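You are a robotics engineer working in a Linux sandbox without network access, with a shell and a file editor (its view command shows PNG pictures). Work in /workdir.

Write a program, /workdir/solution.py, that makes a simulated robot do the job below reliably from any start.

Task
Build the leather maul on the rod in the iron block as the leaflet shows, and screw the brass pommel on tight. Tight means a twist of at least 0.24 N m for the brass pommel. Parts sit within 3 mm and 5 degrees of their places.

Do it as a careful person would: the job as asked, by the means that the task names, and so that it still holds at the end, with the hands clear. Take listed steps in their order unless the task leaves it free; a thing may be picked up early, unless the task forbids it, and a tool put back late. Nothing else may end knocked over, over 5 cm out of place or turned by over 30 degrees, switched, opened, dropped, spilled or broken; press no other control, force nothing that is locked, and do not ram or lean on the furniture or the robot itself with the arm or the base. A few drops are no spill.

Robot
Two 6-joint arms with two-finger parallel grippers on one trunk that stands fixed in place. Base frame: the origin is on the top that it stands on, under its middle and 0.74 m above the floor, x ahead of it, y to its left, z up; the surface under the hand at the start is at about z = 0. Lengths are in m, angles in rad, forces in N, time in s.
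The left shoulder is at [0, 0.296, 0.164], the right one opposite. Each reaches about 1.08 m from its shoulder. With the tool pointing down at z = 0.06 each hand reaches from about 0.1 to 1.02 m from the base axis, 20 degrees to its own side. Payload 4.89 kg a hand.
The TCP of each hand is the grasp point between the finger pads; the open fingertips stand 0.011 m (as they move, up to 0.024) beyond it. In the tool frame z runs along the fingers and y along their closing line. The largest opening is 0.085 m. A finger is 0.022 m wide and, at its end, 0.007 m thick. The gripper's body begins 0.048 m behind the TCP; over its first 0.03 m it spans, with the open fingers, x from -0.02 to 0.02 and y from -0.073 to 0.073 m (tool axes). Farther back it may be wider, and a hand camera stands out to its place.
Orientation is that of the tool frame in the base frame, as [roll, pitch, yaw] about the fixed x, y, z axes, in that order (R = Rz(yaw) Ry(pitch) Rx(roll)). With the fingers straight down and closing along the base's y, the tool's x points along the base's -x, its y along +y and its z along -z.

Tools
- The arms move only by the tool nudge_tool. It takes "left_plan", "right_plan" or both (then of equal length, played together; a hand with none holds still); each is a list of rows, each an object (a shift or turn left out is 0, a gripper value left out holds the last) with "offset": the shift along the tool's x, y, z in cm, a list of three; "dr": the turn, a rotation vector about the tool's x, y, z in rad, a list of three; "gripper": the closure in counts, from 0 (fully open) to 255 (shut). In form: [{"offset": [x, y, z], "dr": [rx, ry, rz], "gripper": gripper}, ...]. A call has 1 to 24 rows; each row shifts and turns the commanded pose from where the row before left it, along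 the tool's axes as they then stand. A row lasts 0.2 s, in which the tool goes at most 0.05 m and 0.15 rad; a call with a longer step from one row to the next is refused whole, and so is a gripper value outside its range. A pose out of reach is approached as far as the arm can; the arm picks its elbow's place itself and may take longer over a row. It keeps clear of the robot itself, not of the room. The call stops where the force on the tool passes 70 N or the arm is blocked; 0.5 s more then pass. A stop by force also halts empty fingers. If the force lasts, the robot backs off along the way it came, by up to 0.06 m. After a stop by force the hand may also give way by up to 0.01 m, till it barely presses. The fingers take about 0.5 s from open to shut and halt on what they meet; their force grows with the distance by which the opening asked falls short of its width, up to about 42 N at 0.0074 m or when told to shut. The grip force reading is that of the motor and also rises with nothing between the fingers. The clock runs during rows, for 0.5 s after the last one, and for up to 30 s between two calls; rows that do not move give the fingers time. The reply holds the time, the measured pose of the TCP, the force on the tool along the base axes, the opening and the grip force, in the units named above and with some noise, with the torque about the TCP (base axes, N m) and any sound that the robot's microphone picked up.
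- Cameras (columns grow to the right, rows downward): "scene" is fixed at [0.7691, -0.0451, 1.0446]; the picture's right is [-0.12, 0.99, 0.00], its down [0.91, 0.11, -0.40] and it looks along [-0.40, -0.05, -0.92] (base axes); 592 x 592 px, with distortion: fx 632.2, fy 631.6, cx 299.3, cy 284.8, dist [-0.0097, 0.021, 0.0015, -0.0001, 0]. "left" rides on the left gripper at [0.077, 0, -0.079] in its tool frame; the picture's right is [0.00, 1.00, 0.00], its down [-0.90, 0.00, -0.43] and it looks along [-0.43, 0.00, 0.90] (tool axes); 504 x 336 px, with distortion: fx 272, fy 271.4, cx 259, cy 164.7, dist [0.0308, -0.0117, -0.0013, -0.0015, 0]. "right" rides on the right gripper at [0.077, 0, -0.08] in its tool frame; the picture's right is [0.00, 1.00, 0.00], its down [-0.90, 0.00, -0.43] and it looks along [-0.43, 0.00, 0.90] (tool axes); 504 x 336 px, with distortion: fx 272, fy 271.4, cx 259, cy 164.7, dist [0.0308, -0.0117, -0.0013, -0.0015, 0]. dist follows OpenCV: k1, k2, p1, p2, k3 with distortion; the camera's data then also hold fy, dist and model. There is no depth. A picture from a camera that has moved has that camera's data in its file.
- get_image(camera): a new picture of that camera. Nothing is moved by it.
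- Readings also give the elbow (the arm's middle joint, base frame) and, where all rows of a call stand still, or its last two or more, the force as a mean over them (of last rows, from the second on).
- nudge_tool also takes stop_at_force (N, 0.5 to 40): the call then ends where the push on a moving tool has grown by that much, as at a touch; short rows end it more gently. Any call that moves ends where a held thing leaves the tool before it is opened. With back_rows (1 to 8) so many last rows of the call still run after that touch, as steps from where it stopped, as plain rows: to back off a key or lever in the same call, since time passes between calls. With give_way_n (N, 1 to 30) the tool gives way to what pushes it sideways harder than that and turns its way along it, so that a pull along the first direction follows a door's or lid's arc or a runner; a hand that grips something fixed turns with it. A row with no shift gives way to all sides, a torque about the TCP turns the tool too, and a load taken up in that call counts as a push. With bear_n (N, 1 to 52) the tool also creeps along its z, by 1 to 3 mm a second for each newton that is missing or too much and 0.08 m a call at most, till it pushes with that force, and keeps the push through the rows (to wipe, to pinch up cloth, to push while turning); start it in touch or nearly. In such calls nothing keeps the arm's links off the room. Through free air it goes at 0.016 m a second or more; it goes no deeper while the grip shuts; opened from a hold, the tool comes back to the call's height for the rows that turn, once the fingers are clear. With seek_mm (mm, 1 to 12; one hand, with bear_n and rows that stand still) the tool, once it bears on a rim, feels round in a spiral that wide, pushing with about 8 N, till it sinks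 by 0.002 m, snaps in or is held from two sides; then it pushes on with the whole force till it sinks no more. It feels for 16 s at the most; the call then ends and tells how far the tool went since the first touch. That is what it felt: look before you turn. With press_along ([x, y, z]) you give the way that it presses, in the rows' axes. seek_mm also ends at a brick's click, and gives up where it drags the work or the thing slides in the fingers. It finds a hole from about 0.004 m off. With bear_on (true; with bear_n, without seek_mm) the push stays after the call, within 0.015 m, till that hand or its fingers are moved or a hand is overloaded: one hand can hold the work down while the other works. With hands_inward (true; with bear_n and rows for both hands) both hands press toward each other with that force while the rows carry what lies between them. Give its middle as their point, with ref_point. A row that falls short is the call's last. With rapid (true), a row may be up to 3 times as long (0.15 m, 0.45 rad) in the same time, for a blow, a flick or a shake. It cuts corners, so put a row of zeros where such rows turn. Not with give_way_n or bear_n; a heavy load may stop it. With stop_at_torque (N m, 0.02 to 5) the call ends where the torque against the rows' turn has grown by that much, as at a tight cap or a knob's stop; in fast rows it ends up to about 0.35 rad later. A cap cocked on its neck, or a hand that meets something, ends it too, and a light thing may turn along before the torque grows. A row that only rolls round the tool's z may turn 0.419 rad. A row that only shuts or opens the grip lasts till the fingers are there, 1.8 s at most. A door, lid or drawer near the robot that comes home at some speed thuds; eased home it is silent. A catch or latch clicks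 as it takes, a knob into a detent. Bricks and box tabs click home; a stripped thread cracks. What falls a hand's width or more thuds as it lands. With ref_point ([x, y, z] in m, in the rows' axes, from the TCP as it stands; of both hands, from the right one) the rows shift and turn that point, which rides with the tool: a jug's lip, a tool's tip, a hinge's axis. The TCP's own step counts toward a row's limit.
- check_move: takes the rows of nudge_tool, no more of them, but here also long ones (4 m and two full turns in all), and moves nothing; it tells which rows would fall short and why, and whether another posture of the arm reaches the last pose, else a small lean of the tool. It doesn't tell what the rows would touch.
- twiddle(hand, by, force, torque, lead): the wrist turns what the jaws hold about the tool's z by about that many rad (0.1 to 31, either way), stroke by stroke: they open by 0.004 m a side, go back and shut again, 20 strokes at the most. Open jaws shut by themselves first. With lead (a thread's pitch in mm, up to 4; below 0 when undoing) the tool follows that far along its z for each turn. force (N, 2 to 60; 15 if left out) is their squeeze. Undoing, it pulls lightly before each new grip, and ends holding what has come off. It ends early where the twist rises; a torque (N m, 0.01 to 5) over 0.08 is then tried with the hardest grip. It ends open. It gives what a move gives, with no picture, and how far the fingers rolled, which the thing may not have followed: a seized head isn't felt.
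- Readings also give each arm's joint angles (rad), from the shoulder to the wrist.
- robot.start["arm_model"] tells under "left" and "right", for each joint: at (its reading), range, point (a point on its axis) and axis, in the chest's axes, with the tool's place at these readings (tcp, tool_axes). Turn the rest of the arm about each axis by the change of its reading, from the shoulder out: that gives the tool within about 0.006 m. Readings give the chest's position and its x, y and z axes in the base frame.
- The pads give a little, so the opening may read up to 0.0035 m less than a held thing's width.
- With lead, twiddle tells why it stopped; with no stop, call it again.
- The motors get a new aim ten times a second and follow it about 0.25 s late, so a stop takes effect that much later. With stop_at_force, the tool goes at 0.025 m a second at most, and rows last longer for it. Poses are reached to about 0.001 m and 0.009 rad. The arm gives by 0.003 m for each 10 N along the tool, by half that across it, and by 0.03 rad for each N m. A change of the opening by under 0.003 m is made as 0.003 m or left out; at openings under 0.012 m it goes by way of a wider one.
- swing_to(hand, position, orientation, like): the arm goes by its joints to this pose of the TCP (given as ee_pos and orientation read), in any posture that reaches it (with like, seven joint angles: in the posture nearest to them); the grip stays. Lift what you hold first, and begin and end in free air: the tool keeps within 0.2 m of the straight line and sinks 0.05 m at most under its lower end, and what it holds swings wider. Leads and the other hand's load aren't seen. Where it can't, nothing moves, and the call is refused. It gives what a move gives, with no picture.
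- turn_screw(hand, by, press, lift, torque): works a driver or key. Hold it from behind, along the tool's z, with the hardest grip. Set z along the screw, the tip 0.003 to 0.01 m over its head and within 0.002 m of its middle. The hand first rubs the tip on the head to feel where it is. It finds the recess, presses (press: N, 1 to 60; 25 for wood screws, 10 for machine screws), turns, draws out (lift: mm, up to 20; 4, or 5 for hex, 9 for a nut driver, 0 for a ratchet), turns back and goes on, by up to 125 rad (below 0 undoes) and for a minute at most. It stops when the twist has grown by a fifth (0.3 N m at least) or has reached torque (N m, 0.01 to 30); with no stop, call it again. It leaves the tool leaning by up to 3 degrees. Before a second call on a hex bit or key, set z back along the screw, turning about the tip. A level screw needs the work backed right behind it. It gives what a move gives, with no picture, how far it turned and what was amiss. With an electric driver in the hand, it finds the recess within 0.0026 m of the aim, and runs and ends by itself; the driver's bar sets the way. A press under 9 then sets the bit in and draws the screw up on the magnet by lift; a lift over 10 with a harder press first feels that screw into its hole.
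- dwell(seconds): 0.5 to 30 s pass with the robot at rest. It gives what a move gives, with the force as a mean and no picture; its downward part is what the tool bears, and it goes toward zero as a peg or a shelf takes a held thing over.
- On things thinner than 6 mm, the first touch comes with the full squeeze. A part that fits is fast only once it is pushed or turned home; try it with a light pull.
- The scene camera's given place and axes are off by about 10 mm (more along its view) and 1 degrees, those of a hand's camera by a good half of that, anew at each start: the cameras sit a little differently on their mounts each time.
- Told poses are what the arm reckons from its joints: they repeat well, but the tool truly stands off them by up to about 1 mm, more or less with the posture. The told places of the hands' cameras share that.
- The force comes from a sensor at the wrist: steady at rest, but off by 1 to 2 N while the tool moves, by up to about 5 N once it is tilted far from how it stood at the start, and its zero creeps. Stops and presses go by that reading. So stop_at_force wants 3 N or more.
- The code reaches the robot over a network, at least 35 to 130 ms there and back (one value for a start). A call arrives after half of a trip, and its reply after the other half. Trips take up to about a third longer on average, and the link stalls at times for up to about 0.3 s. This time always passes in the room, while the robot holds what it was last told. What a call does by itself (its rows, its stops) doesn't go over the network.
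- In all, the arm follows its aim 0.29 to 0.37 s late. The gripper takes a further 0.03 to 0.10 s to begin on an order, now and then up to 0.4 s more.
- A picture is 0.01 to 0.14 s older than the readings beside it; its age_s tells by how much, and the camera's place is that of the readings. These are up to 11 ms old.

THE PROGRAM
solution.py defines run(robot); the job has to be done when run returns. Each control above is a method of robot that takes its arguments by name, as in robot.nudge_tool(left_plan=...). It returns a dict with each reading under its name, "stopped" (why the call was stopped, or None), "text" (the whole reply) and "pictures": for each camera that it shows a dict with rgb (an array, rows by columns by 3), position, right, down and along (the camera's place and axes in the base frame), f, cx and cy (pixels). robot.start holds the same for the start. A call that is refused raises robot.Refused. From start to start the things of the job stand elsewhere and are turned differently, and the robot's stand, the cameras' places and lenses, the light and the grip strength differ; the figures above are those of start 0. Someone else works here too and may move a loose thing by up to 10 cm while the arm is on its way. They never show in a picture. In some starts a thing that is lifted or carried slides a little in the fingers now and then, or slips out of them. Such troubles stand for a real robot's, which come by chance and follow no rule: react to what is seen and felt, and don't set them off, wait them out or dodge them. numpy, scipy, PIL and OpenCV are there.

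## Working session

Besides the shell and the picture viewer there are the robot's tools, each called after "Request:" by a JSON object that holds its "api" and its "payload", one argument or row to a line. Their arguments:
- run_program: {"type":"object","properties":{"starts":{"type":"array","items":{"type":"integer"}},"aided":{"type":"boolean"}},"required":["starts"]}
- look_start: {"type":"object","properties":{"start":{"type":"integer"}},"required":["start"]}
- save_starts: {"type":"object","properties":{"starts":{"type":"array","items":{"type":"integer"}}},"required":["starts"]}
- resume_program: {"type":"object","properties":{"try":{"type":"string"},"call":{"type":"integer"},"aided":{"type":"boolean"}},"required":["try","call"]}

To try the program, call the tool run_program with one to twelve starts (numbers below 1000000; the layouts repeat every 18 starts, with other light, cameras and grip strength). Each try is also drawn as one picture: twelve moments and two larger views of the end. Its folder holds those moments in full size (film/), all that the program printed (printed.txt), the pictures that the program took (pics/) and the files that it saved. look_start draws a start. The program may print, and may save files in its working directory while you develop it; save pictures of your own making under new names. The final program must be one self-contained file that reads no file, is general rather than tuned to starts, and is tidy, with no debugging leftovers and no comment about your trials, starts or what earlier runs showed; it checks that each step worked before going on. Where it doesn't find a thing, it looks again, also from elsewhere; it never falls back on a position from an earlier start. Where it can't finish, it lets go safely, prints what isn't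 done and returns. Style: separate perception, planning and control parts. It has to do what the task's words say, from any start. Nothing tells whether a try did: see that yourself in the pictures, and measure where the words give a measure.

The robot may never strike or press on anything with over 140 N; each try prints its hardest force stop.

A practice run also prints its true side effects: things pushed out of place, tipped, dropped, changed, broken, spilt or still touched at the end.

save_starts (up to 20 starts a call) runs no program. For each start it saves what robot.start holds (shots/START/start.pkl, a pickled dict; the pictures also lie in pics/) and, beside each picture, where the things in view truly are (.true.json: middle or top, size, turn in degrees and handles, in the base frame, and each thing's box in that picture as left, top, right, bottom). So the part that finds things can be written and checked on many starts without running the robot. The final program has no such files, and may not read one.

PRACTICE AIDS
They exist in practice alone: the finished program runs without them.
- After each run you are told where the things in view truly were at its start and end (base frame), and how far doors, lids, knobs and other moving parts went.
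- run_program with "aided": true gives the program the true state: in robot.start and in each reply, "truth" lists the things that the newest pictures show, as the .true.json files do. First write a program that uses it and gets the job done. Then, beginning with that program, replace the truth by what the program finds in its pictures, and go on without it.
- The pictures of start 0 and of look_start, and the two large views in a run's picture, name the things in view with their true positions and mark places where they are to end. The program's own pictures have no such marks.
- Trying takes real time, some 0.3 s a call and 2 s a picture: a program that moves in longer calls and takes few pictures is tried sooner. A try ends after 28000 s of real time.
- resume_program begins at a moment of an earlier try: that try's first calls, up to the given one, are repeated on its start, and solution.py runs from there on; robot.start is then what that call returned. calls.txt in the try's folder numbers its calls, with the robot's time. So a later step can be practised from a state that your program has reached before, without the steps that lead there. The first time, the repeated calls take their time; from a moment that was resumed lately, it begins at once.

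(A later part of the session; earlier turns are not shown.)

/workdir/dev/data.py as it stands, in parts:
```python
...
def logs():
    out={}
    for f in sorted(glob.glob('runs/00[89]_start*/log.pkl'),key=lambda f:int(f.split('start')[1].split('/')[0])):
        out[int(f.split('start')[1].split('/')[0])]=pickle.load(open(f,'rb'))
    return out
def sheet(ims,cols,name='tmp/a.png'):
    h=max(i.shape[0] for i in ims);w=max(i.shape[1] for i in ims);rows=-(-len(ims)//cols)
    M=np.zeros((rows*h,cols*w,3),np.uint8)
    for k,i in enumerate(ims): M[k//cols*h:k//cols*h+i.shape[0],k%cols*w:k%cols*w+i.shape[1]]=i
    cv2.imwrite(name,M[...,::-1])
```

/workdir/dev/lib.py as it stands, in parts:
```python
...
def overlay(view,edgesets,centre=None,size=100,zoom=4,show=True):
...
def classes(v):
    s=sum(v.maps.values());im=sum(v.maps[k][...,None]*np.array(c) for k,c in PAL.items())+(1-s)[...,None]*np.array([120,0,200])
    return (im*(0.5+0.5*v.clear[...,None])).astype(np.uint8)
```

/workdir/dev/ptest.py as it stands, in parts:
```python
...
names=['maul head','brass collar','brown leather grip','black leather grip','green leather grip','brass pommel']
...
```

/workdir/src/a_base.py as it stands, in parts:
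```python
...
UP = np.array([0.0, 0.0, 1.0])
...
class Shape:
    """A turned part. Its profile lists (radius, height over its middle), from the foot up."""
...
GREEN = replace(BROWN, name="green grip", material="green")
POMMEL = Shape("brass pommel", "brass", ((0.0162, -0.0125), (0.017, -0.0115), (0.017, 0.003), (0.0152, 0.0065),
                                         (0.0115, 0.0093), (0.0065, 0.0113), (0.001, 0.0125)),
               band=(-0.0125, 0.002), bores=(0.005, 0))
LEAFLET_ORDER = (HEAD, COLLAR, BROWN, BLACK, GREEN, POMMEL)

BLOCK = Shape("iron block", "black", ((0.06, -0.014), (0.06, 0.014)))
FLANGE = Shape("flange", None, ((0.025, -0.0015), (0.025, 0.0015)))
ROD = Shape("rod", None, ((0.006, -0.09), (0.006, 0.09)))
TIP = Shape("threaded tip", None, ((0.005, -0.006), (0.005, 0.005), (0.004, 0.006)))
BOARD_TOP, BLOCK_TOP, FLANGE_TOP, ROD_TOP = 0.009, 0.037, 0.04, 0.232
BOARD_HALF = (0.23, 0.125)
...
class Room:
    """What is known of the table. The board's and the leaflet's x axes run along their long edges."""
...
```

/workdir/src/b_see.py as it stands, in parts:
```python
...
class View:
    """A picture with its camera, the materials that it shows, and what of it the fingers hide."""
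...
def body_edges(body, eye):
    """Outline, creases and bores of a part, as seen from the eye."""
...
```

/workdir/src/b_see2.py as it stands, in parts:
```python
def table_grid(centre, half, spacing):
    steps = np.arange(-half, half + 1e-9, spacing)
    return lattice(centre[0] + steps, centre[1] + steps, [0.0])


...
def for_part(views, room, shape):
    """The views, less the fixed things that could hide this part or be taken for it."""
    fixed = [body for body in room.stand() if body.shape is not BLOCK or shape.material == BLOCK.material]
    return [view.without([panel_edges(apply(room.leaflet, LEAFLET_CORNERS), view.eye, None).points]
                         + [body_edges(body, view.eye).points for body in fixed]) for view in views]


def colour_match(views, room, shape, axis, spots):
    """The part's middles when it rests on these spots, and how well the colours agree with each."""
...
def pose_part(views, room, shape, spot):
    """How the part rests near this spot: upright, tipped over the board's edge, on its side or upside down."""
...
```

```bash
cd /workdir && cat src/c_plan.py src/d_arm.py
```

```text
# ======================================================================================
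# Planning
# ======================================================================================

def pad_contact(tools, body):
    """For each tool pose, the length over which the pads would touch the part's band."""
    low, high = body.shape.band
    line = carried(np.linalg.inv(tools), body.at(np.linspace(low, high, 30)[:, None]))
    depth = fingertip(2 * body.shape.radius) - line[..., 2]
    touching = (np.abs(line[..., 0]) < FINGER_HALF_WIDTH + 0.001) & (depth > -0.001) & (depth < 0.035)
    return touching.mean(-1) * (high - low)


def body_spheres(body):
    """Spheres that cover a part."""
    radius = min(body.shape.radius, body.shape.height / 2, 0.012)
    ring = (body.shape.radius - radius) * heading(np.arange(8) * np.pi / 4) @ frame(body.axis).T
    reach = body.shape.height / 2 - radius
    points = np.vstack([body.at(h) + ring for h in (-reach, 0.0, reach)])
    return points, np.full(len(points), radius + 0.002)


class ArmModel:
    """Closed-form model of an arm, elbow up. The left arm is the right one's mirror image."""
    UPPER_ARM, FOREARM, SIDESTEP, WRIST, TOOL = 0.425, 0.392, 0.134, 0.1, 0.242
    REACH = 0.811
    UPPER, WRIST_SPHERES = slice(0, 19), slice(36, None)
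    JOINTS = [0, 1, 3, 4, 5, 6]

    def __init__(self, start, side):
        model = start["arm_model"][side]
        self.mirror = np.array([1.0, 1.0 if side == "right" else -1.0, 1.0])
        self.shoulder = (np.array(model["point"][0]) + start["chest position"]) * self.mirror
        self.limits = np.array(model["range"])[self.JOINTS]

    def fold(self, out, up):
        """Shoulder and elbow angles that put the forearm's end there, and whether it is in reach."""
        a, b = self.UPPER_ARM, self.FOREARM
        elbow = np.arccos(np.clip((out ** 2 + up ** 2 - a ** 2 - b ** 2) / (2 * a * b), -1, 1))
        lift = np.arctan2(out, up) - np.arctan2(b * np.sin(elbow), a + b * np.cos(elbow))
        return lift, elbow, np.hypot(out, up) <= self.REACH

    def raised(self, joints, rise):
        """The posture with the hand that much higher, and drawn in if the arm is too short for that."""
        _, lift, elbow = joints[:3]
        out = self.UPPER_ARM * np.sin(lift) + self.FOREARM * np.sin(lift + elbow)
        up = self.UPPER_ARM * np.cos(lift) + self.FOREARM * np.cos(lift + elbow) + rise
        out = min(out, np.sqrt(max(self.REACH ** 2 - up ** 2, 0)))
        change = np.array(self.fold(out, up)[:2]) - [lift, elbow]
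        return joints + [0, *change, change.sum(), 0, 0]

    def solve(self, tool):
        """Joint angles for tool poses, and whether each lies well within the arm's range."""
        x, z = tool[..., :3, 0] * self.mirror, tool[..., :3, 2] * self.mirror
        wrist = tool[..., :3, 3] * self.mirror - self.TOOL * z - self.shoulder
        distance = np.hypot(wrist[..., 0], wrist[..., 1])
        base = np.arctan2(wrist[..., 1], wrist[..., 0]) - np.arcsin(np.minimum(1, self.SIDESTEP / distance))
        ahead = heading(base)
        side = np.cross(UP, ahead)
        link = unit(np.cross(z, side))
        end = wrist - self.WRIST * link
        lift, elbow, reached = self.fold(np.sum(end * ahead, -1), end[..., 2])
        middle = self.limits[3].mean()
        pitch = wrap(np.arctan2(link[..., 2], np.sum(link * ahead, -1)) + lift + elbow - middle) + middle
        swing = angle_between(z, side)
        roll = np.arctan2(np.sum(np.cross(x, link) * z, -1), -np.sum(link * x, -1))
        joints = np.stack([base, lift, elbow, pitch, swing, roll], -1)
        inside = np.all((joints > self.limits[:, 0] + 0.08) & (joints < self.limits[:, 1] - 0.08), -1)
        return joints, inside & reached & (np.sin(swing) > 0.3) & (distance > 0.17)

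    def place(self, joints):
        """Tool poses for joint angles, and middles and radii of spheres that cover the links."""
        base, lift, elbow, pitch, swing, roll = (joints[..., k, None] for k in range(6))
        ahead = heading(base[..., 0])
        side = np.cross(UP, ahead)

        def leaning(angle):
            return np.sin(angle) * ahead + np.cos(angle) * UP

        bend = self.shoulder + self.UPPER_ARM * leaning(lift)
        end = bend + self.FOREARM * leaning(lift + elbow)
        link = leaning(np.pi / 2 - pitch + lift + elbow)
        corner = end + self.SIDESTEP * side
        wrist = corner + self.WRIST * link
        z = np.cos(swing) * side + np.sin(swing) * np.cross(side, link)
        x = np.sin(roll) * np.cross(link, z) - np.cos(roll) * link
        capsules = (
            (self.shoulder + 0.09 * side, self.shoulder + 0.15 * side, 0.06, 3),
            (self.shoulder + 0.138 * side, bend + 0.138 * side, 0.048, 16),
            (bend + 0.02 * side, bend + 0.147 * side, 0.058, 4),
            (bend + 0.007 * side, end + 0.007 * side, 0.042, 13),
            (end - 0.015 * side, corner, 0.044, 5),
            (corner - 0.015 * link, wrist, 0.044, 4),
            (wrist - 0.02 * z, wrist + 0.115 * z, 0.041, 6),
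        )
        points = np.concatenate([np.linspace(a, b, n, axis=-2) for a, b, _, n in capsules], -2) * self.mirror
        radii = np.concatenate([[r] * n for _, _, r, n in capsules])
        tcp, x, z = (wrist + self.TOOL * z) * self.mirror, x * self.mirror, z * self.mirror
        return pose(np.stack([x, np.cross(z, x), z], -1), tcp), points, radii


@dataclass
class Move:
    """A straight move of the hand, from a pose in free air to a pose at work."""
    start: np.ndarray
    end: np.ndarray
    cost: float
    opening: float


class Planner:
    """Chooses poses and routes for one arm that keep it clear of the room and of the robot."""
    AZIMUTHS = np.radians(np.arange(-180, 180, 10))
    HEADROOM = 0.28
    HOVER = 0.065

    def __init__(self, model, room):
        self.model, self.room = model, room
        self.other_arm = np.zeros((0, 3)), np.zeros(0)
        self.leaflet_slack = 0.0

    def robot_gap(self, points, radii, links, link_radii):
        """Distance of the wrist and the hand from the pole, both arms' bases and links."""
        upper = ArmModel.UPPER
        own = np.linalg.norm(points[..., None, :] - links[..., None, upper, :][..., ::3, :], axis=-1)
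        other = np.linalg.norm(points[..., None, :] - self.other_arm[0][::3], axis=-1)
        posts = [np.linalg.norm(points[..., :2] - xy, axis=-1) - 0.07
                 for xy in ([0, 0], (self.model.shoulder * self.model.mirror)[:2])]
        gaps = [(own - link_radii[upper][::3]).min(-1), (other - self.other_arm[1][::3]).min(-1, initial=1), *posts]
        return (np.min(gaps, axis=0) - radii).min(-1) - 0.03

    def clearance(self, joints, opening, load=None, without=None):
        """For each posture, the least distance of arm, hand and load from what they must not touch."""
        tools, links, link_radii = self.model.place(joints)
        hand, hand_radii = hand_spheres(opening)
        if load is not None:
            hand, hand_radii = (np.concatenate(pair) for pair in zip((hand, hand_radii), body_spheres(load)))
        first, wrist = ArmModel.UPPER.stop, ArmModel.WRIST_SPHERES.start - ArmModel.UPPER.stop
        points = np.concatenate([links[..., first:, :], carried(tools, hand)], -2)
        radii = np.concatenate([link_radii[first:] + 0.005, hand_radii])
        gap = self.robot_gap(points[..., wrist::2, :], radii[wrist::2], links, link_radii)
        if self.room.leaflet is None:
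            return np.minimum(gap, (points[..., 2] - radii).min(-1) - self.HEADROOM)
        standing = (self.room.standing_gap(points, without) - radii).min(-1)
        upper_arm = (self.room.leaflet_gap(links[..., :first, :]) - link_radii[:first]).min(-1) + self.leaflet_slack
        floor = (self.room.floor_gap(points) - radii).min(-1)
        return np.min([gap, standing, upper_arm, np.where(floor > 0.001, 1.0, floor - 0.001)], axis=0)

    def moves(self, starts, ends, opening, costs=0.0, without=None, near=None):
        """The possible ones of these straight moves, the roomiest and easiest first."""
        shares = np.linspace(0, 1, 4)[:, None, None]
        joints, possible = self.model.solve(shifted(starts, shares * (ends - starts)[:, :3, 3]))
        possible = possible.all(0) & (np.ptp(joints, axis=0).max(-1) < 1.5)
        gap = np.full(len(starts), -1.0)
        if possible.any():
            gap[possible] = self.clearance(joints[:, possible], opening, without=without).min(0)
        costs = costs + 0.03 / (np.clip(gap, 0, 0.04) + 0.005) + 0.5 * np.cos(joints[-1, :, 4]) ** 2
        if near is not None:
            costs = costs + 0.1 * np.linalg.norm(joints[0] - near, axis=-1)
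        return [Move(starts[i], ends[i], costs[i], opening) for i in np.argsort(costs) if gap[i] > 0.003]

    def route(self, start, goal, opening, load=None):
        """Tool poses from one posture to another, over what is in the way. None if there is no way."""
        ends = np.array([start, goal])
        heights = self.model.place(ends)[0][:, 2, 3]
        needed = min(0.02, self.clearance(ends, opening, load).min() - 0.002)
        for level in (0.0, 0.15, 0.2, 0.26, 0.32, 0.38, 0.45):
            up, down = (self.model.raised(q, max(level - z, 0)) for q, z in zip(ends, heights))
            path = np.vstack([self.steps(a, b) for a, b in ((start, up), (up, down), (down, goal))])
            if self.clearance(path, opening, load).min() >= needed:
                return self.model.place(path)[0]
        return None

    def steps(self, start, goal):
        """Postures on the way from one to another, each a row's length from the last."""
        tools = self.model.place(np.linspace(start, goal, 21))[0]
        shift = np.linalg.norm(np.diff(tools[:, :3, 3], axis=0), axis=-1).max()
        turn = Rotation.from_matrix(np.swapaxes(tools[:-1, :3, :3], 1, 2) @ tools[1:, :3, :3]).magnitude().max()
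        return np.linspace(start, goal, int(20 * max(shift / 0.035, turn / 0.12)) + 2)[1:]

    def views(self, target, standoff, lean=0.0, azimuth=None, near=None):
        """Poses that show the target ahead of the fingers, the nearest to this lean and azimuth first."""
        azimuths, leans = (a.ravel() for a in np.meshgrid(self.AZIMUTHS, np.radians(np.arange(-30, 51, 10))))
        axes = tool_axes(azimuths, leans)
        tools = pose(axes, target - standoff * axes[..., 2])
        costs = 2 * np.abs(leans - lean) + (0 if azimuth is None else 2 * np.abs(wrap(azimuths - azimuth)))
        if self.room.leaflet is not None:
            sight = np.linspace(carried(tools, CAMERA[None])[:, 0], target, 14, axis=1)
            far = np.linalg.norm(sight - target, axis=-1) > 0.05
            costs = costs + 2.0 * np.any(far & (self.room.standing_gap(sight) < 0.015), axis=1)
        return self.moves(tools, tools, FULL_OPENING, costs, near=near)

    def grasps(self, body, lean, near):
        """Ways down to a part that take it across its axis, with the fingers at this lean to the axis."""
        shape, width, found = body.shape, 2 * body.shape.radius, []
        for end in (body, body.reversed()) if shape.reversible else (body,):
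            axes = frame(end.axis) @ tool_axes(self.AZIMUTHS, lean)
            axes = axes[(np.abs(axes[:, 2, 1]) < 0.35) & (axes[:, 2, 2] < -0.3)]
            if not len(axes):
                continue
            tools = pose(axes, end.at(np.mean(shape.band)) - (fingertip(width) - 0.013) * axes[..., 2])
            pads = hand_spheres(width + 0.006)[0][:24]
            for _ in range(4):
                lack = 0.0022 - self.room.floor_gap(carried(tools, pads)).min(-1)
                tools = shifted(tools, np.maximum(lack, 0)[:, None] * UP)
            touch = pad_contact(tools, end)
            costs = 0.004 / (np.minimum(touch, 0.02) + 0.001) + 3 * np.abs(axes[:, 2, 1])
            for play, extra in ((0.024, 0.0), (0.012, 1.0)):
                hand, radii = hand_spheres(width + play)
                fits = (touch > 0.0035) & ((body.gap(carried(tools, hand)) - radii).min(-1) > 0)
                found += self.moves(shifted(tools[fits], self.HOVER * UP), tools[fits], width + play,
                                    costs[fits] + extra, without=shape, near=near)
        return sorted(found, key=lambda move: move.cost)

    def holding(self, held, centres, tilt):
        """Tool poses, at all azimuths, that put the held part's middle there, tilted so far from upright."""
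        turns = rotation(self.AZIMUTHS[:, None] * UP) @ rotation([0.0, tilt, 0.0])
        axes = turns @ frame(held.axis, np.cross(held.axis, [0.0, 1.0, 0.0]) * -1).T
        return pose(axes, np.reshape(centres, (-1, 1, 3)) - axes @ held.centre).reshape(-1, 4, 4)

    def threadings(self, held, near=None, drop=0.004):
        """Ways down the rod for a held part, to so far above its seat."""
        above, seat = self.room.on_rod(held.shape, ROD_TOP + 0.025), self.room.seat(held.shape)
        starts, ends = (self.holding(held, centre, 0.0) for centre in (above.centre, seat.at(drop)))
        return self.moves(starts, ends, 2 * held.shape.radius + 0.012, without=held.shape, near=near)

    def set_downs(self, held, tilt, home, near=None):
        """Ways to put a held part on a free spot of the board, near the home point."""
        shape = held.shape
        spots = apply(self.room.board, lattice(np.linspace(-0.19, 0.19, 11), np.linspace(-0.085, 0.085, 5), [BOARD_TOP]))
        free = self.room.standing_gap(spots + 0.015 * UP, without=shape) - shape.radius
        costs = 0.05 / np.clip(free, 0.005, 0.07) + 4 * np.linalg.norm(spots - home, axis=-1)
        best = [i for i in np.argsort(costs) if free[i] > 0.025][:24]
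        height = abs(np.cos(tilt)) * shape.height / 2 + abs(np.sin(tilt)) * shape.radius
        ends = self.holding(held, spots[best] + (height + 0.002) * UP, tilt)
        return self.moves(shifted(ends, self.HOVER * UP), ends, 2 * shape.radius + 0.012,
                          np.repeat(costs[best], len(self.AZIMUTHS)), without=shape, near=near)


# ======================================================================================
# Control
# ======================================================================================

class Setback(Exception):
    """A step did not work. It may be tried again after a new look."""


class Arm:
    """One arm with its gripper and camera."""
    ROWS_PER_CALL = 22
    OPENING_PER_COUNT = 0.000334

    def __init__(self, robot, side, room):
        self.robot, self.side = robot, side
        self.model = ArmModel(robot.start, side)
        self.planner = Planner(self.model, room)
        self.readings = robot.start
        self.mount = None       # the camera's true place in its told frame, once calibrated
        self.held = None        # the part in the fingers, in the tool frame

    @property
    def tool(self):
        axes = Rotation.from_euler("xyz", self.readings[f"{self.side}_orientation"]).as_matrix()
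        return pose(axes, self.readings[f"{self.side}_ee_pos"])

    @property
    def joints(self):
        return np.array(self.readings[f"{self.side}_joint angles"])[ArmModel.JOINTS]

    @property
    def opening(self):
        return self.readings[f"{self.side}_opening"]

    def rows(self, tools):
        """The plan that leads from the present pose through these poses."""
        steps = np.linalg.inv([self.tool, *tools[:-1]]) @ tools
        turns = Rotation.from_matrix(steps[:, :3, :3]).as_rotvec()
        return [{"offset": (100 * step[:3, 3]).tolist(), "dr": turn.tolist()} for step, turn in zip(steps, turns)]

    def nudge(self, rows, **options):
        self.readings = self.robot.nudge_tool(**{f"{self.side}_plan": rows}, **options)
        return self.readings["stopped"]

    def follow(self, tools, **options):
        """Pass through the poses and come to rest. Returns why the robot stopped early, or None."""
        for first in range(0, len(tools), self.ROWS_PER_CALL):
            part = tools[first:first + self.ROWS_PER_CALL]
            rest = [{"offset": [0, 0, 0]}] * 2 if first + len(part) == len(tools) else []
            stopped = self.nudge(self.rows(part) + rest, **options)
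            if stopped:
                return stopped
            if np.linalg.norm(self.tool[:3, 3] - part[-1][:3, 3]) > 0.008:
                return "the arm fell short"
        return None

    def slide(self, goal):
        """Go straight to a pose through free air."""
        stopped = self.follow(straight(self.tool, goal))
        if stopped:
            raise Setback(stopped)

    def feel(self, goal, force, step=0.004):
        """Go straight to a pose, slowly. Returns whether a touch ended the move."""
        return self.follow(straight(self.tool, goal, step), stop_at_force=force) is not None

    def allows(self, tools):
        """Whether the robot itself finds that it can pass through these poses."""
        picked = tools[np.unique(np.linspace(0, len(tools) - 1, self.ROWS_PER_CALL).round().astype(int))]
        return "fall short" not in self.robot.check_move(**{f"{self.side}_plan": self.rows(picked)})["text"]

    def go(self, moves):
        """Travel to the start of the first of these moves that can be made, and return that move."""
        for move in moves[:12]:
            route = self.planner.route(self.joints, self.model.solve(move.start)[0], self.opening, self.held)
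            if route is not None and self.allows(np.concatenate([route, [move.end]])):
                stopped = self.follow(route)
                if stopped:
                    raise Setback(stopped)
                return move
        raise Setback(f"no clear way for the {self.side} arm")

    def set_opening(self, width):
        counts = (FULL_OPENING - width) / self.OPENING_PER_COUNT
        self.nudge([{"gripper": int(np.clip(round(counts), 0, 255))}])

    def look(self):
        picture = self.robot.get_image(camera=self.side)["pictures"][self.side]
        return View(picture, self.mount, self.tool, self.opening)
```

```bash
cd /workdir && cat dev/lib.py dev/g1.py tmp/t2.py tmp/t4.py dev/dims.py
```

```text
import sys,time,pickle;sys.path.insert(0,'dev')
exec(open('src/a_base.py').read()+open('src/b_see.py').read()+(open('src/b_see2.py').read() if __import__('os').path.exists('src/b_see2.py') else '')+open('src/c_plan.py').read())
exec(open('dev/ptest.py').read().split("from cam0 import truth")[1].split("if __name__")[0])
from data import logs,sheet
np.set_printoptions(precision=4, suppress=True, linewidth=170)
def overlay(view,edgesets,centre=None,size=100,zoom=4,show=True):
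    c=view.project(centre) if centre is not None else None
    im=view.image.clip(0,255).astype(np.uint8)
    if c is None: o=np.zeros(2);crop=im
    else: o=np.round(c)-size//2;crop=cv2.warpAffine(im,np.array([[1,0,-o[0]],[0,1,-o[1]]]),(size,size))
    crop=cv2.resize(crop,None,fx=zoom,fy=zoom,interpolation=cv2.INTER_CUBIC)
    for e in edgesets:
        for p,out in zip(view.project(e.points),e.outer):
            q=((p-o+.5)*zoom-.5);cv2.circle(crop,(int(round(q[0])),int(round(q[1]))),1 if zoom>1.5 else 0,(255,0,0) if out else (0,80,255),-1)
    return crop
PAL=dict(mat=(0,110,110),wood=(230,190,140),white=(255,255,255),black=(0,0,0),brown=(200,40,0),green=(0,255,0),brass=(255,220,0))
def classes(v):
    s=sum(v.maps.values());im=sum(v.maps[k][...,None]*np.array(c) for k,c in PAL.items())+(1-s)[...,None]*np.array([120,0,200])
    return (im*(0.5+0.5*v.clear[...,None])).astype(np.uint8)

class View:
    def __init__(s,*a): s.a=a
def run(robot):
    import pickle
    log=[];T={t['name']:t for t in robot.start['truth']};room=Room()
    L,R=Arm(robot,'left',room),Arm(robot,'right',room)
    def pic(arm,tag,cam=None):
        cam=cam or arm.side;rep=robot.get_image(camera=cam)
        for t in rep['truth']: T[t['name']]=t
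        log.append(dict(tag=tag,cam=cam,pic=rep['pictures'][cam],tool=arm.tool,opening=arm.opening,truth={t['name']:t for t in rep['truth']}))
    try:
        q=R.joints;park=np.array([q[0],-0.5,1.0,0.5,1.571,0.0])
        if abs(q[0])<1.5: print(R.follow(R.model.place(np.vstack([R.planner.steps(q,R.model.raised(q,0.1)),R.planner.steps(R.model.raised(q,0.1),park)]))[0]))
        tool,links,radii=R.model.place(R.joints);hp,hr=hand_spheres(0.085)
        L.planner.other_arm=np.vstack([links,carried(tool,hp)]),np.concatenate([radii,hr]);L.readings=R.readings
        pic(L,'scene','scene')
        rod=np.array([*(T.get('iron block') or T['maul rod'])['centre'][:2],0])+np.random.default_rng().normal(0,.012,3)*[1,1,0]
        for k,(az,lean,z,so) in enumerate([(45,-20,.05,.42),(135,-10,.05,.36),(-135,-10,.05,.38),(-45,20,.12,.26),(45,30,.12,.26),(-110,30,.12,.26)]):
            m=L.go(L.planner.views(rod+z*UP,so,np.radians(lean),np.radians(az),L.joints));pic(L,f'survey{k}')
        r2=room_of(T);room.rod,room.board,room.leaflet,room.loose=r2.rod,r2.board,r2.leaflet,r2.loose
        for n,s in zip(names,LEAFLET_ORDER):
            if s not in room.loose: print('unseen',n);continue
            for k,(so,lean) in enumerate([(.13,0),(.075,40)]):
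                room.loose=room_of(T).loose
                try: L.go(L.planner.views(room.loose[s].centre+(np.random.default_rng().normal(0,.005,3)),so+(.03 if s is HEAD else 0),np.radians(lean),None,L.joints));pic(L,f'{n}{k}')
                except Setback as e: print(n,k,e)
    finally:
        pickle.dump((log,T),open('log.pkl','wb'))
exec(open('dev/lib.py').read())
D=logs();ims=[];out={}
for i,(log,T) in D.items():
    tr=room_of(T);t=time.time();light=light_of(log[1]['pic']['rgb'])
    g=find_block(View(log[0]['pic'],light_of(log[0]['pic']['rgb'])))
    V=[View(l['pic'],light,tool=l['tool'],opening=l['opening']) for l in log[1:7]]
    room=Room(find_block(V[0]));r0=room.rod;rod,M=calibrate(V,room);room.rod=rod
    room.board=find_board(V,rod);room.leaflet=find_leaflet(V,rod)
    d=lambda A,B:np.round([*(np.linalg.inv(B)@A)[:2,3]*1000,np.degrees(wrap(2*np.arctan2(*(np.linalg.inv(B)@A)[1::-1,0]))/2)],1) if A is not None else None
    print(i,'scene',np.round((g-tr.rod)[:2]*1000),'first',np.round((r0-tr.rod)[:2]*1000),'rod',np.round((rod-tr.rod)[:2]*1000,1),'mount',np.round(M[:3,3]*1000,1),np.round(np.degrees(Rotation.from_matrix(M[:3,:3]).as_rotvec()),2),'board',d(room.board,tr.board),'leaf',d(room.leaflet,tr.leaflet),round(time.time()-t,1))
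    out[i]=(room,M,light)
    if i in(0,7,12):
        for k in (1,3,5): v=V[k];ims.append(overlay(v,[body_edges(b,v.eye) for b in room.stand()]+[panel_edges(apply(room.board,BOARD_CORNERS),v.eye,None),panel_edges(apply(room.leaflet,LEAFLET_CORNERS),v.eye,None)],zoom=1))
pickle.dump({i:((r.rod,r.board,r.leaflet),M,l) for i,(r,M,l) in out.items()},open('tmp/cal.pkl','wb'));sheet(ims,3)
exec(open('dev/lib.py').read())
D=logs();C=pickle.load(open('tmp/cal.pkl','rb'));ims=[];R={}
for i,(log,T) in D.items():
    r,M,light=C[i];room=Room(*r);t0=time.time()
    V={l['tag']:View(l['pic'],light,M,l['tool'],l['opening']) for l in log[1:]};LT={l['tag']:l['truth'] for l in log}
    S=[V[f'survey{k}'] for k in range(6)];T0={}
    for k in range(6): T0.update(LT[f'survey{k}'])
    row=[]
    for n,s in zip(names,LEAFLET_ORDER):
        b=find_part(S,room,s,room.rod,.45);e='none' if b is None else '%.0f'%(1000*np.linalg.norm(b.centre-T0[n]['centre']))
        if n+'1' not in V or n+'0' not in V or n not in LT[n+'1']: row.append(e+' -');continue
        t=LT[n+'1'][n];W=[V[n+'0'],V[n+'1']];b=find_part(W,room,s,np.array(t['centre']),.06)
        if b is None: row.append(e+' NONE');continue
        f=fit_part(for_part(W,room,s),b)[1];tilt=np.degrees(np.arccos(b.axis[2]))
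        row.append('%s %s t%.0f/%d s%.2f'%(e,np.round((b.centre-t['centre'])*1000).astype(int),tilt,t['tilt'],f.support));R[i,n]=(b.centre,b.axis)
    print(i,' | '.join(row),round(time.time()-t0),flush=True)
pickle.dump(R,open('tmp/poses.pkl','wb'))
exec(open('dev/lib.py').read())
D=logs();C=pickle.load(open('tmp/cal.pkl','rb'))
MM=pickle.load(open('tmp/mounts.pkl','rb'))
SH=dict(block=BLOCK,flange=FLANGE,rod=ROD,tip=TIP,head=HEAD,collar=COLLAR,grip=BROWN,pommel=POMMEL)
keys=['head','collar','grip','grip','grip','pommel'];foot=dict(block=.009,flange=.037,rod=.04,tip=.22)
prof={k:np.array(s.profile) for k,s in SH.items()};bore={k:np.array(s.bores,float) for k,s in SH.items()}
idx={};n=0
for k in SH: idx[k]=n;n+=2*len(prof[k])+2
ND=n;sets=[]
for i,(log,T) in D.items():
    r,M,light=C[i];room=Room(*r);V={l['tag']:View(l['pic'],light,np.eye(4),l['tool'],l['opening']) for l in log[1:]};LT={l['tag']:l['truth'] for l in log}
    objs=[dict(xy=room.rod.copy(),parts=[(k,None,foot[k]+SH[k].height/2) for k in foot],tags=[f'survey{k}' for k in range(6)]+[t for t in V if t[-1]=='0' and 'survey' not in t])]
    for nme,s,k in zip(names,LEAFLET_ORDER,keys):
        a,b=LT.get(nme+'0',{}).get(nme),LT.get(nme+'1',{}).get(nme)
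        if a and b and a['centre']==b['centre'] and b['tilt']<2: objs.append(dict(xy=np.array(b['centre'])*[1,1,0],parts=[(k,s.material,(0.009 if b['foot_top_z'][0]>.005 else 0)+s.height/2)],tags=[nme+'0',nme+'1']))
    sets.append(dict(i=i,V=V,told={t:v.camera for t,v in V.items()},M=MM[i],bias=0.,dz=0.,objs=objs,room=room))
off=ND
for S in sets: S['o']=off;off+=7+2*len(S['objs'])
x0={k:p.copy() for k,p in prof.items()}
for it,reach in enumerate([3,2,2,1.5,1.5,1,1,1,1,1,1,1,1,1]):
    H=np.eye(off)/.002**2;g=np.zeros(off);stat={}
    for S in sets:
        for j,ob in enumerate(S['objs']):
            for t in ob['tags']:
                v=S['V'][t];v.camera=S['told'][t]@S['M']
                for k,mat,z in ob['parts']:
                    sh=replace(SH[k],profile=tuple(map(tuple,prof[k])),bores=tuple(bore[k]),material=mat or SH[k].material);b=Body(sh,ob['xy']+z*UP,UP)
                    e=body_edges(b,v.eye);d,pl,seen=search_edges(v,e,reach)
                    sc=np.linalg.norm(v.project(e.points+1e-4*e.normals)-v.project(e.points),axis=1)*1e4
                    J=np.zeros((len(d),off));loc=e.normals@v.camera[:3,:3];o=S['o']
                    J[:,o:o+3]=-loc;J[:,o+3:o+6]=np.cross(loc,(e.points-v.eye)@v.camera[:3,:3])*3;J[:,o+6+2*j:o+8+2*j]=e.normals[:,:2]
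                    q=e.points-b.centre;rr=np.hypot(q[:,0],q[:,1]);nr=np.sum(e.normals[:,:2]*q[:,:2],1)/rr;nz=e.normals[:,2];P=prof[k]
                    isb=np.zeros(len(d),bool)
                    for m,end in enumerate((0,-1)):
                        w=(np.abs(rr-bore[k][m])<1e-7)&(np.abs(q[:,2]-P[end,1])<1e-7);isb|=w;J[w,idx[k]+2*len(P)+m]=nr[w]
                    for m in range(len(P)):
                        w=np.interp(q[:,2],P[:,1],np.eye(len(P))[m]);J[:,idx[k]+2*m]=w*nr*~isb;J[:,idx[k]+2*m+1]=w*nz*(m>0)
                    J*=sc[:,None];px=v.project(e.points);ac=unit(v.project(e.points+1e-4*e.normals)-px);pr=sample(v.image,px[:,None]+(d[:,None]+[-1.5,1.5])[...,None]*ac[:,None]).mean(-1);pol=(pr[:,0]-pr[:,1])/(pr.sum(1)+1);J[:,o+6+2*len(S['objs'])]=pol*1000;d=d-pol*1000*S['bias'];w=pl/(1+(d/(.5*reach))**2)**2/(.5*reach)**2*(0.15 if k in('rod','flange','tip') else 1)
                    u=np.flatnonzero(np.abs(J).sum(0));Ju=J[:,u];H[np.ix_(u,u)]+=Ju.T*w@Ju;g[u]+=Ju.T*w@d
                    stat.setdefault(k,[]).append(np.mean((pl*np.exp(-.5*(d/.7)**2))[seen]) if seen.sum()>10 else np.nan)
    for k in SH:
        a=idx[k];g[a:a+2*len(prof[k])]-=(prof[k]-x0[k]).ravel()/.002**2
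    st=np.linalg.solve(H,g)
    for k in SH:
        a=idx[k];m=len(prof[k]);prof[k]=prof[k]+st[a:a+2*m].reshape(-1,2);bore[k]=bore[k]+st[a+2*m:a+2*m+2]
    for S in sets:
        o=S['o'];S['M']=S['M']@small_move(st[o:o+6]*[1,1,1,3,3,3],np.zeros(3))
        S['bias']+=st[o+6+2*len(S['objs'])]
        for j,ob in enumerate(S['objs']): ob['xy']=ob['xy']+[*st[o+6+2*j:o+8+2*j],0]
    if it%4==1: print(it,{k:round(float(np.nanmean(v)),2) for k,v in stat.items()},flush=True)
for k in SH: print(k,np.round(prof[k]*1000,2).tolist(),np.round(bore[k]*1000,2))
for S in sets: print(S['i'],np.round((S['M']-MM[S['i']])[:3,3]*1000,1),'bias',round(S['bias']*1000,2),end=' ')
pickle.dump({S['i']:S['M'] for S in sets},open('tmp/mounts.pkl','wb'))
```

```bash
cd /workdir && python3 - <<'E'
import re
s=open('src/a_base.py').read()
s=s.replace('''POMMEL = Shape("brass pommel", "brass", ((0.0162, -0.0125), (0.017, -0.0115), (0.017, 0.003), (0.0152, 0.0065),
                                         (0.0115, 0.0093), (0.0065, 0.0113), (0.001, 0.0125)),''','''POMMEL = Shape("brass pommel", "brass", ((0.0162, -0.0125), (0.0167, -0.0114), (0.0169, 0.0035), (0.0146, 0.0081),
                                         (0.0112, 0.0105), (0.0065, 0.0118), (0.001, 0.0125)),''')
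s=s.replace('''BLOCK = Shape("iron block", "black", ((0.06, -0.014), (0.06, 0.014)))
FLANGE = Shape("flange", None, ((0.025, -0.0015), (0.025, 0.0015)))
ROD = Shape("rod", None, ((0.006, -0.09), (0.006, 0.09)))
TIP = Shape("threaded tip", None, ((0.005, -0.006), (0.005, 0.005), (0.004, 0.006)))
BOARD_TOP, BLOCK_TOP, FLANGE_TOP, ROD_TOP = 0.009, 0.037, 0.04, 0.232''','''BLOCK = Shape("iron block", "black", ((0.0597, -0.0135), (0.0597, 0.0135)))
FLANGE = Shape("flange", None, ((0.025, -0.002), (0.025, 0.002)))
ROD = Shape("rod", None, ((0.006, -0.089), (0.006, 0.089)))
TIP = Shape("threaded tip", None, ((0.0048, -0.007), (0.0048, 0.006), (0.0038, 0.007)))
BOARD_TOP, BLOCK_TOP, FLANGE_TOP, ROD_TOP = 0.009, 0.036, 0.04, 0.232''')
open('src/a_base.py','w').write(s)
E
cat dev/data.py; cat dev/ptest.py; python3 tmp/t2.py; python3 tmp/t4.py; python3 -c "
import pickle,numpy as np
M=pickle.load(open('tmp/mounts.pkl','rb'));C=pickle.load(open('tmp/cal.pkl','rb'))
for i in M: print(i,np.round((C[i][1]-M[i])[:3,3]*1000,1))"
```

```text
import pickle,glob,cv2,numpy as np
def logs():
    out={}
    for f in sorted(glob.glob('runs/00[89]_start*/log.pkl'),key=lambda f:int(f.split('start')[1].split('/')[0])):
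        out[int(f.split('start')[1].split('/')[0])]=pickle.load(open(f,'rb'))
    return out
def sheet(ims,cols,name='tmp/a.png'):
    h=max(i.shape[0] for i in ims);w=max(i.shape[1] for i in ims);rows=-(-len(ims)//cols)
    M=np.zeros((rows*h,cols*w,3),np.uint8)
    for k,i in enumerate(ims): M[k//cols*h:k//cols*h+i.shape[0],k%cols*w:k%cols*w+i.shape[1]]=i
    cv2.imwrite(name,M[...,::-1])
import sys,time,pickle;sys.path.insert(0,'dev')
exec(open('src/a_base.py').read()+open('src/c_plan.py').read())
from cam0 import truth
names=['maul head','brass collar','brown leather grip','black leather grip','green leather grip','brass pommel']
def room_of(T,rng=None):
    b=T.get('iron block') or T['maul rod'];a=np.radians(b['yaw']);rod=np.array([*b['centre'][:2],0]);R=rotation(a*UP)
    l=T.get('maul leaflet')
    if l: L=rotation(np.radians(l['yaw'])*UP);o=np.array([*l['centre'][:2],0])-0.0945*L[:,1]
    else: L=R;o=rod+R@[.1,.16,0]
    room=Room(rod,pose(R,rod-0.0105*R[:,1]),pose(L,o))
    for n,s in zip(names,LEAFLET_ORDER):
        if n not in T: continue
        t=T[n];c=np.array(t['centre']);ax=UP
        if t['tilt']>80: ax=heading(np.array(np.radians(t['yaw']) if rng is None else rng.uniform(0,6.3)))
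        elif t['tilt']>5:
            loc=R.T@(c-room.board[:3,3]);k=np.argmax(np.abs(loc[:2])-BOARD_HALF);d=R[:,k]*np.sign(loc[k]);ax=unit(UP+np.tan(np.radians(t['tilt']))*d)
        room.loose[s]=Body(s,c,ax)
    return room
if __name__=='__main__':
  for i in range(18):
    st=pickle.load(open(f'shots/{i}/start.pkl','rb'));room=room_of(truth(i));P=Planner(ArmModel(st,'left'),room);out=[];t0=time.time()
    q=np.array(st['left_joint angles'])[ArmModel.JOINTS]
    for s in LEAFLET_ORDER:
        if s not in room.loose: continue
        b=room.loose[s];r='none'
        for th in ([0] if s is POMMEL else [40,50,60,70,-60,-70,-80]):
            g=P.grasps(b,np.radians(th),q)
            if not g: continue
            held=b.moved(np.linalg.inv(g[0].end));m=P.threadings(held,q)
            if not m: r='nothread';continue
            q1=P.model.solve(g[0].start)[0];q2=P.model.solve(m[0].start)[0]
            r1=P.route(q,q1,g[0].opening);del room.loose[s];r2=P.route(q1,q2,2*s.radius,held)
            az=lambda T:round(np.degrees(np.arctan2(-T[0,1],T[1,1])))
            r=f'{th} c{g[0].cost:.1f} az{az(g[0].end)} az{az(m[0].end)} {r1 is not None and len(r1)} {r2 is not None and len(r2)}';q=q2;break
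        room.loose.pop(s,None);room.threaded.append(s);out.append(r)
    print(i,' | '.join(out),round(time.time()-t0,1))
0 scene [ 15. -30.] first [ 7. 10.] rod [-0.   0.1] mount [  2.    0.7 -16.9] [ 0.54 -0.51  0.84] board [-0.1  0.1 -0.4] leaf [-1.1  0.5 -0.4] 2.2
1 scene [ 20. -21.] first [ 4. 11.] rod [-0.8  1.4] mount [-7.2 -1.  -5.2] [ 0.62  0.56 -0.22] board [ 2.2 -0.2  0.1] leaf [ 0.2  1.2 -0.2] 2.1
2 scene [-18.  -6.] first [ 6. -6.] rod [0.5 1.1] mount [ 5.7  6.8 -7. ] [0.09 0.39 0.32] board [ 0.6 -1.  -0.2] leaf [-0.9  0.2 -0.2] 2.2
3 scene [28.  3.] first [-4. -5.] rod [0.4 1.2] mount [-0.9  2.7  0.8] [-0.27  0.37  0.24] board [ 1.4 -0.8  0.2] leaf [ 0.8  0.  -0.1] 2.2
4 scene [14.  3.] first [6. 3.] rod [ 0.6 -0.1] mount [-2.6 -1.  -7.5] [0.13 0.58 0.12] board [-0.6 -0.2  0.1] leaf [-2.   2.4  0.6] 2.7
5 scene [13. 18.] first [5. 2.] rod [0.2 1. ] mount [ 2.   0.6 -3.2] [-0.02  0.17 -0.15] board [ 0.9 -0.7 -0.2] leaf [-0.5 -0.2 -0.4] 2.0
7 scene [16. -7.] first [ 8. -7.] rod [-0.2  0.1] mount [ 9.7 -1.7 17.9] [ 0.04  0.02 -0.31] board [ 0.3  0.1 -0.4] leaf [-0.5  0.9  0.2] 1.9
9 scene [14.  3.] first [-2.  3.] rod [0.4 0.4] mount [-3.5  1.5  0.3] [ 0.12 -0.11 -0.63] board [ 0.3 -0.5  0.5] leaf [-0.1  0.4  0.1] 2.0
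10 scene [3. 1.] first [ 3. -7.] rod [-1.3 -0.1] mount [ 5.8  0.6 -1.5] [-0.28 -0.39  0.86] board [1.4 1.3 0.2] leaf [ 2.1  1.3 -0.1] 2.2
11 scene [ 5. -9.] first [-3. -1.] rod [-0.3  0.5] mount [ 3.6 -1.4  3.6] [-0.24 -0.03  0.05] board [ 0.6 -0.   0.5] leaf [-1.4  0.7 -0.6] 2.0
12 scene [ 2. -2.] first [ 2. -2.] rod [0.8 0.6] mount [ 3.   0.6 -6.9] [ 0.03 -0.08  0.51] board [-0.5 -0.9 -0.1] leaf [ 0.6 -0.1 -0.4] 2.0
14 scene [6. 5.] first [-2. -3.] rod [-0.4  0.1] mount [ 6.1  0.9 -2.7] [-0.24 -0.11 -0.74] board [ 0.6  0.3 -0.5] leaf [-1.5  0.3 -0.5] 2.0
16 scene [-18.  10.] first [ 6. -6.] rod [ 0.4 -0. ] mount [ 3.2 -0.5  8.1] [-0.07  0.36 -0.07] board [-0.4 -0.  -0.1] leaf [0.7 0.4 0.2] 1.9
17 scene [12.  5.] first [ 4. -3.] rod [ 0.3 -0.4] mount [ 4.3  3.9 -8.7] [-0.25  0.31  0.14] board [-0.3  0.3  0.4] leaf [0.6 0.3 0.2] 2.0
0 1 [0 0 1] t0/0 s0.66 | 1 [0 0 0] t0/0 s0.60 | 1 [0 0 1] t20/21 s0.64 | 1 [0 0 1] t0/0 s0.67 | 1 [0 0 1] t0/0 s0.69 | 7 [-1 -1  0] t6/0 s0.64 11
1 1 [1 2 1] t3/0 s0.57 | 2 [0 0 0] t1/0 s0.56 | 3 [0 0 1] t90/90 s0.54 | 2 [-1  1  0] t1/0 s0.64 | 2 [-1  0  0] t0/0 s0.59 | 9 [-1  1  0] t2/0 s0.63 9
2 1 NONE | 2 [0 1 1] t0/0 s0.64 | 1 [1 0 0] t0/0 s0.65 | 2 [1 1 1] t0/0 s0.63 | 2 [1 0 1] t90/90 s0.58 | 7 [0 1 1] t1/0 s0.72 11
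3 1 [1 1 0] t0/0 s0.53 | 1 [1 0 0] t0/0 s0.53 | 2 [ 0 -1  0] t1/0 s0.60 | 1 [0 0 0] t0/0 s0.58 | 2 NONE | 8 [0 0 0] t5/0 s0.59 9
4 2 [1 1 1] t0/0 s0.54 | 1 [ 0  0 -1] t1/0 s0.50 | 2 [ 1 -1  0] t84/90 s0.56 | 3 [1 0 0] t90/90 s0.54 | 1 [0 0 0] t1/0 s0.66 | 7 [ 0  1 -1] t3/0 s0.60 11
5 2 [1 1 1] t0/0 s0.54 | 1 [0 0 0] t22/22 s0.53 | 2 [0 0 0] t1/0 s0.62 | 3 [1 1 1] t0/0 s0.67 | 2 [1 1 0] t0/0 s0.68 | 3 [1 0 1] t17/18 s0.57 10
7 1 NONE | 1 [ 1  0 -2] t176/0 s0.36 | 1 [0 0 1] t0/0 s0.56 | 1 [0 0 1] t1/0 s0.58 | 2 NONE | 5 [1 0 1] t22/23 s0.49 11
9 1 [0 0 1] t15/15 s0.55 | 0 [0 0 1] t1/0 s0.55 | 1 [0 0 1] t0/0 s0.55 | 2 [0 0 0] t1/0 s0.66 | 2 [0 0 1] t0/0 s0.59 | 7 [0 0 0] t3/0 s0.63 11
10 5 [-1 -1 -1] t3/0 s0.53 | 1 [0 0 1] t0/0 s0.54 | 2 [ 0 -1  1] t1/0 s0.62 | 1 [-1 -1  0] t1/0 s0.64 | 1 [0 0 0] t0/0 s0.64 | 7 [0 0 0] t3/0 s0.63 14
11 2 NONE | 1 [0 0 1] t1/0 s0.53 | 1 [ 0 -1  1] t18/18 s0.56 | 2 [ 44 -59   4] t18/0 s0.38 | 1 [0 0 1] t90/90 s0.52 | 4 [ 0 -1  0] t17/18 s0.51 13
12 1 [0 0 0] t0/0 s0.54 | 1 [0 0 0] t0/0 s0.56 | 2 NONE | 3 [1 0 0] t0/0 s0.68 | 1 [1 1 0] t0/0 s0.62 | 7 [1 0 0] t4/0 s0.60 11
14 2 NONE | 0 [0 0 1] t1/0 s0.53 | 1 [0 0 1] t0/0 s0.63 | 1 [0 0 0] t0/0 s0.62 | 1 [0 0 0] t0/0 s0.66 | 7 [0 0 0] t3/0 s0.55 11
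16 1 [-1  0  0] t2/0 s0.60 | 1 [0 0 0] t0/0 s0.56 | 1 [0 0 0] t1/0 s0.66 | 2 [0 0 0] t1/0 s0.62 | 1 [0 0 1] t1/0 s0.70 | 7 [0 0 0] t2/0 s0.63 11
17 1 [-1  1  0] t3/0 s0.60 | 0 [0 0 1] t1/0 s0.56 | 1 [-15 -48   5] t17/0 s0.41 | 782 [0 0 1] t0/0 s0.64 | 0 [0 0 1] t0/0 s0.64 | 7 [0 0 0] t5/0 s0.64 11
0 [-0.3  0.4 -2.4]
1 [ 0.   0.2 -2.7]
2 [-0.7  1.3 -1.4]
3 [ 1.   0.2 -2.4]
4 [-0.9 -1.1 -3.4]
5 [ 0.1  0.6 -2.3]
7 [-0.   0.9 -2.3]
9 [-0.7  0.7 -2.4]
10 [ 0.9  0.1 -2.7]
11 [-0.2  0.3 -3. ]
12 [ 0.6 -0.2 -2.5]
14 [ 0.2  0.2 -3.2]
16 [-0.5  0.6 -1.8]
17 [-0.2  0.4 -2.3]
```

```bash
cd /workdir && cat > tmp/t5.py <<'E'
exec(open('dev/lib.py').read())
D=logs();C=pickle.load(open('tmp/cal.pkl','rb'));ims=[]
for i,k in [(2,0),(7,0),(11,0),(14,0),(7,1),(7,4)]:
    log,T=D[i];r,M,light=C[i];room=Room(*r);n=names[k];s=LEAFLET_ORDER[k]
    V={l['tag']:View(l['pic'],light,M,l['tool'],l['opening']) for l in log[1:]};LT={l['tag']:l['truth'] for l in log}
    W=for_part([V[n+'0'],V[n+'1']],room,s);c=np.array(LT[n+'1'][n]['centre'])
    sp=table_grid(c,.06,.01);sc=colour_match(W,room,s,UP,sp)[1];b,f=pose_part(W,room,s,c)
    print(i,n,LT[n+'0'].get(n,{}).get('centre'),c,sc.max(),b.centre,b.axis,f.support)
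    for v in W:
        ims+=[cv2.resize(overlay(v,[body_edges(b,v.eye)],zoom=1),None,fx=.7,fy=.7,interpolation=cv2.INTER_AREA),cv2.resize(classes(v),None,fx=.7,fy=.7,interpolation=cv2.INTER_AREA)]
sheet(ims,4)
E
python3 tmp/t5.py
```

```text
2 maul head [0.53, -0.437, 0.027] [ 0.53  -0.437  0.027] 0.749897 [ 0.539  -0.4297  0.043 ] [-0.2435 -0.241   0.9395] 0.15371530062831965
7 maul head [0.478, -0.324, 0.044] [ 0.478 -0.324  0.044] 0.846848 [ 0.4754 -0.3276  0.0523] [-0.1754 -0.1704  0.9696] 0.21274027783401891
11 maul head [0.523, -0.355, 0.044] [ 0.523 -0.355  0.044] 0.7255153 [ 0.524  -0.3612  0.0359] [0.4905 0.8713 0.0166] 0.1477543510767203
14 maul head [0.524, -0.325, 0.044] [ 0.524 -0.325  0.044] 0.86969924 [ 0.5239 -0.3337  0.0349] [0.0007 0.999  0.0455] 0.16456582507718295
7 brass collar [0.361, 0.015, 0.016] [0.361 0.015 0.016] 0.80744344 [0.3617 0.0149 0.0145] [-0.0002 -0.0671 -0.9977] 0.33514230994576377
7 green leather grip [0.422, 0.098, 0.015] [0.422 0.098 0.015] 0.8257767 [0.4238 0.0983 0.0197] [-0.1907 -0.2333  0.9535] 0.23938657952021652
```

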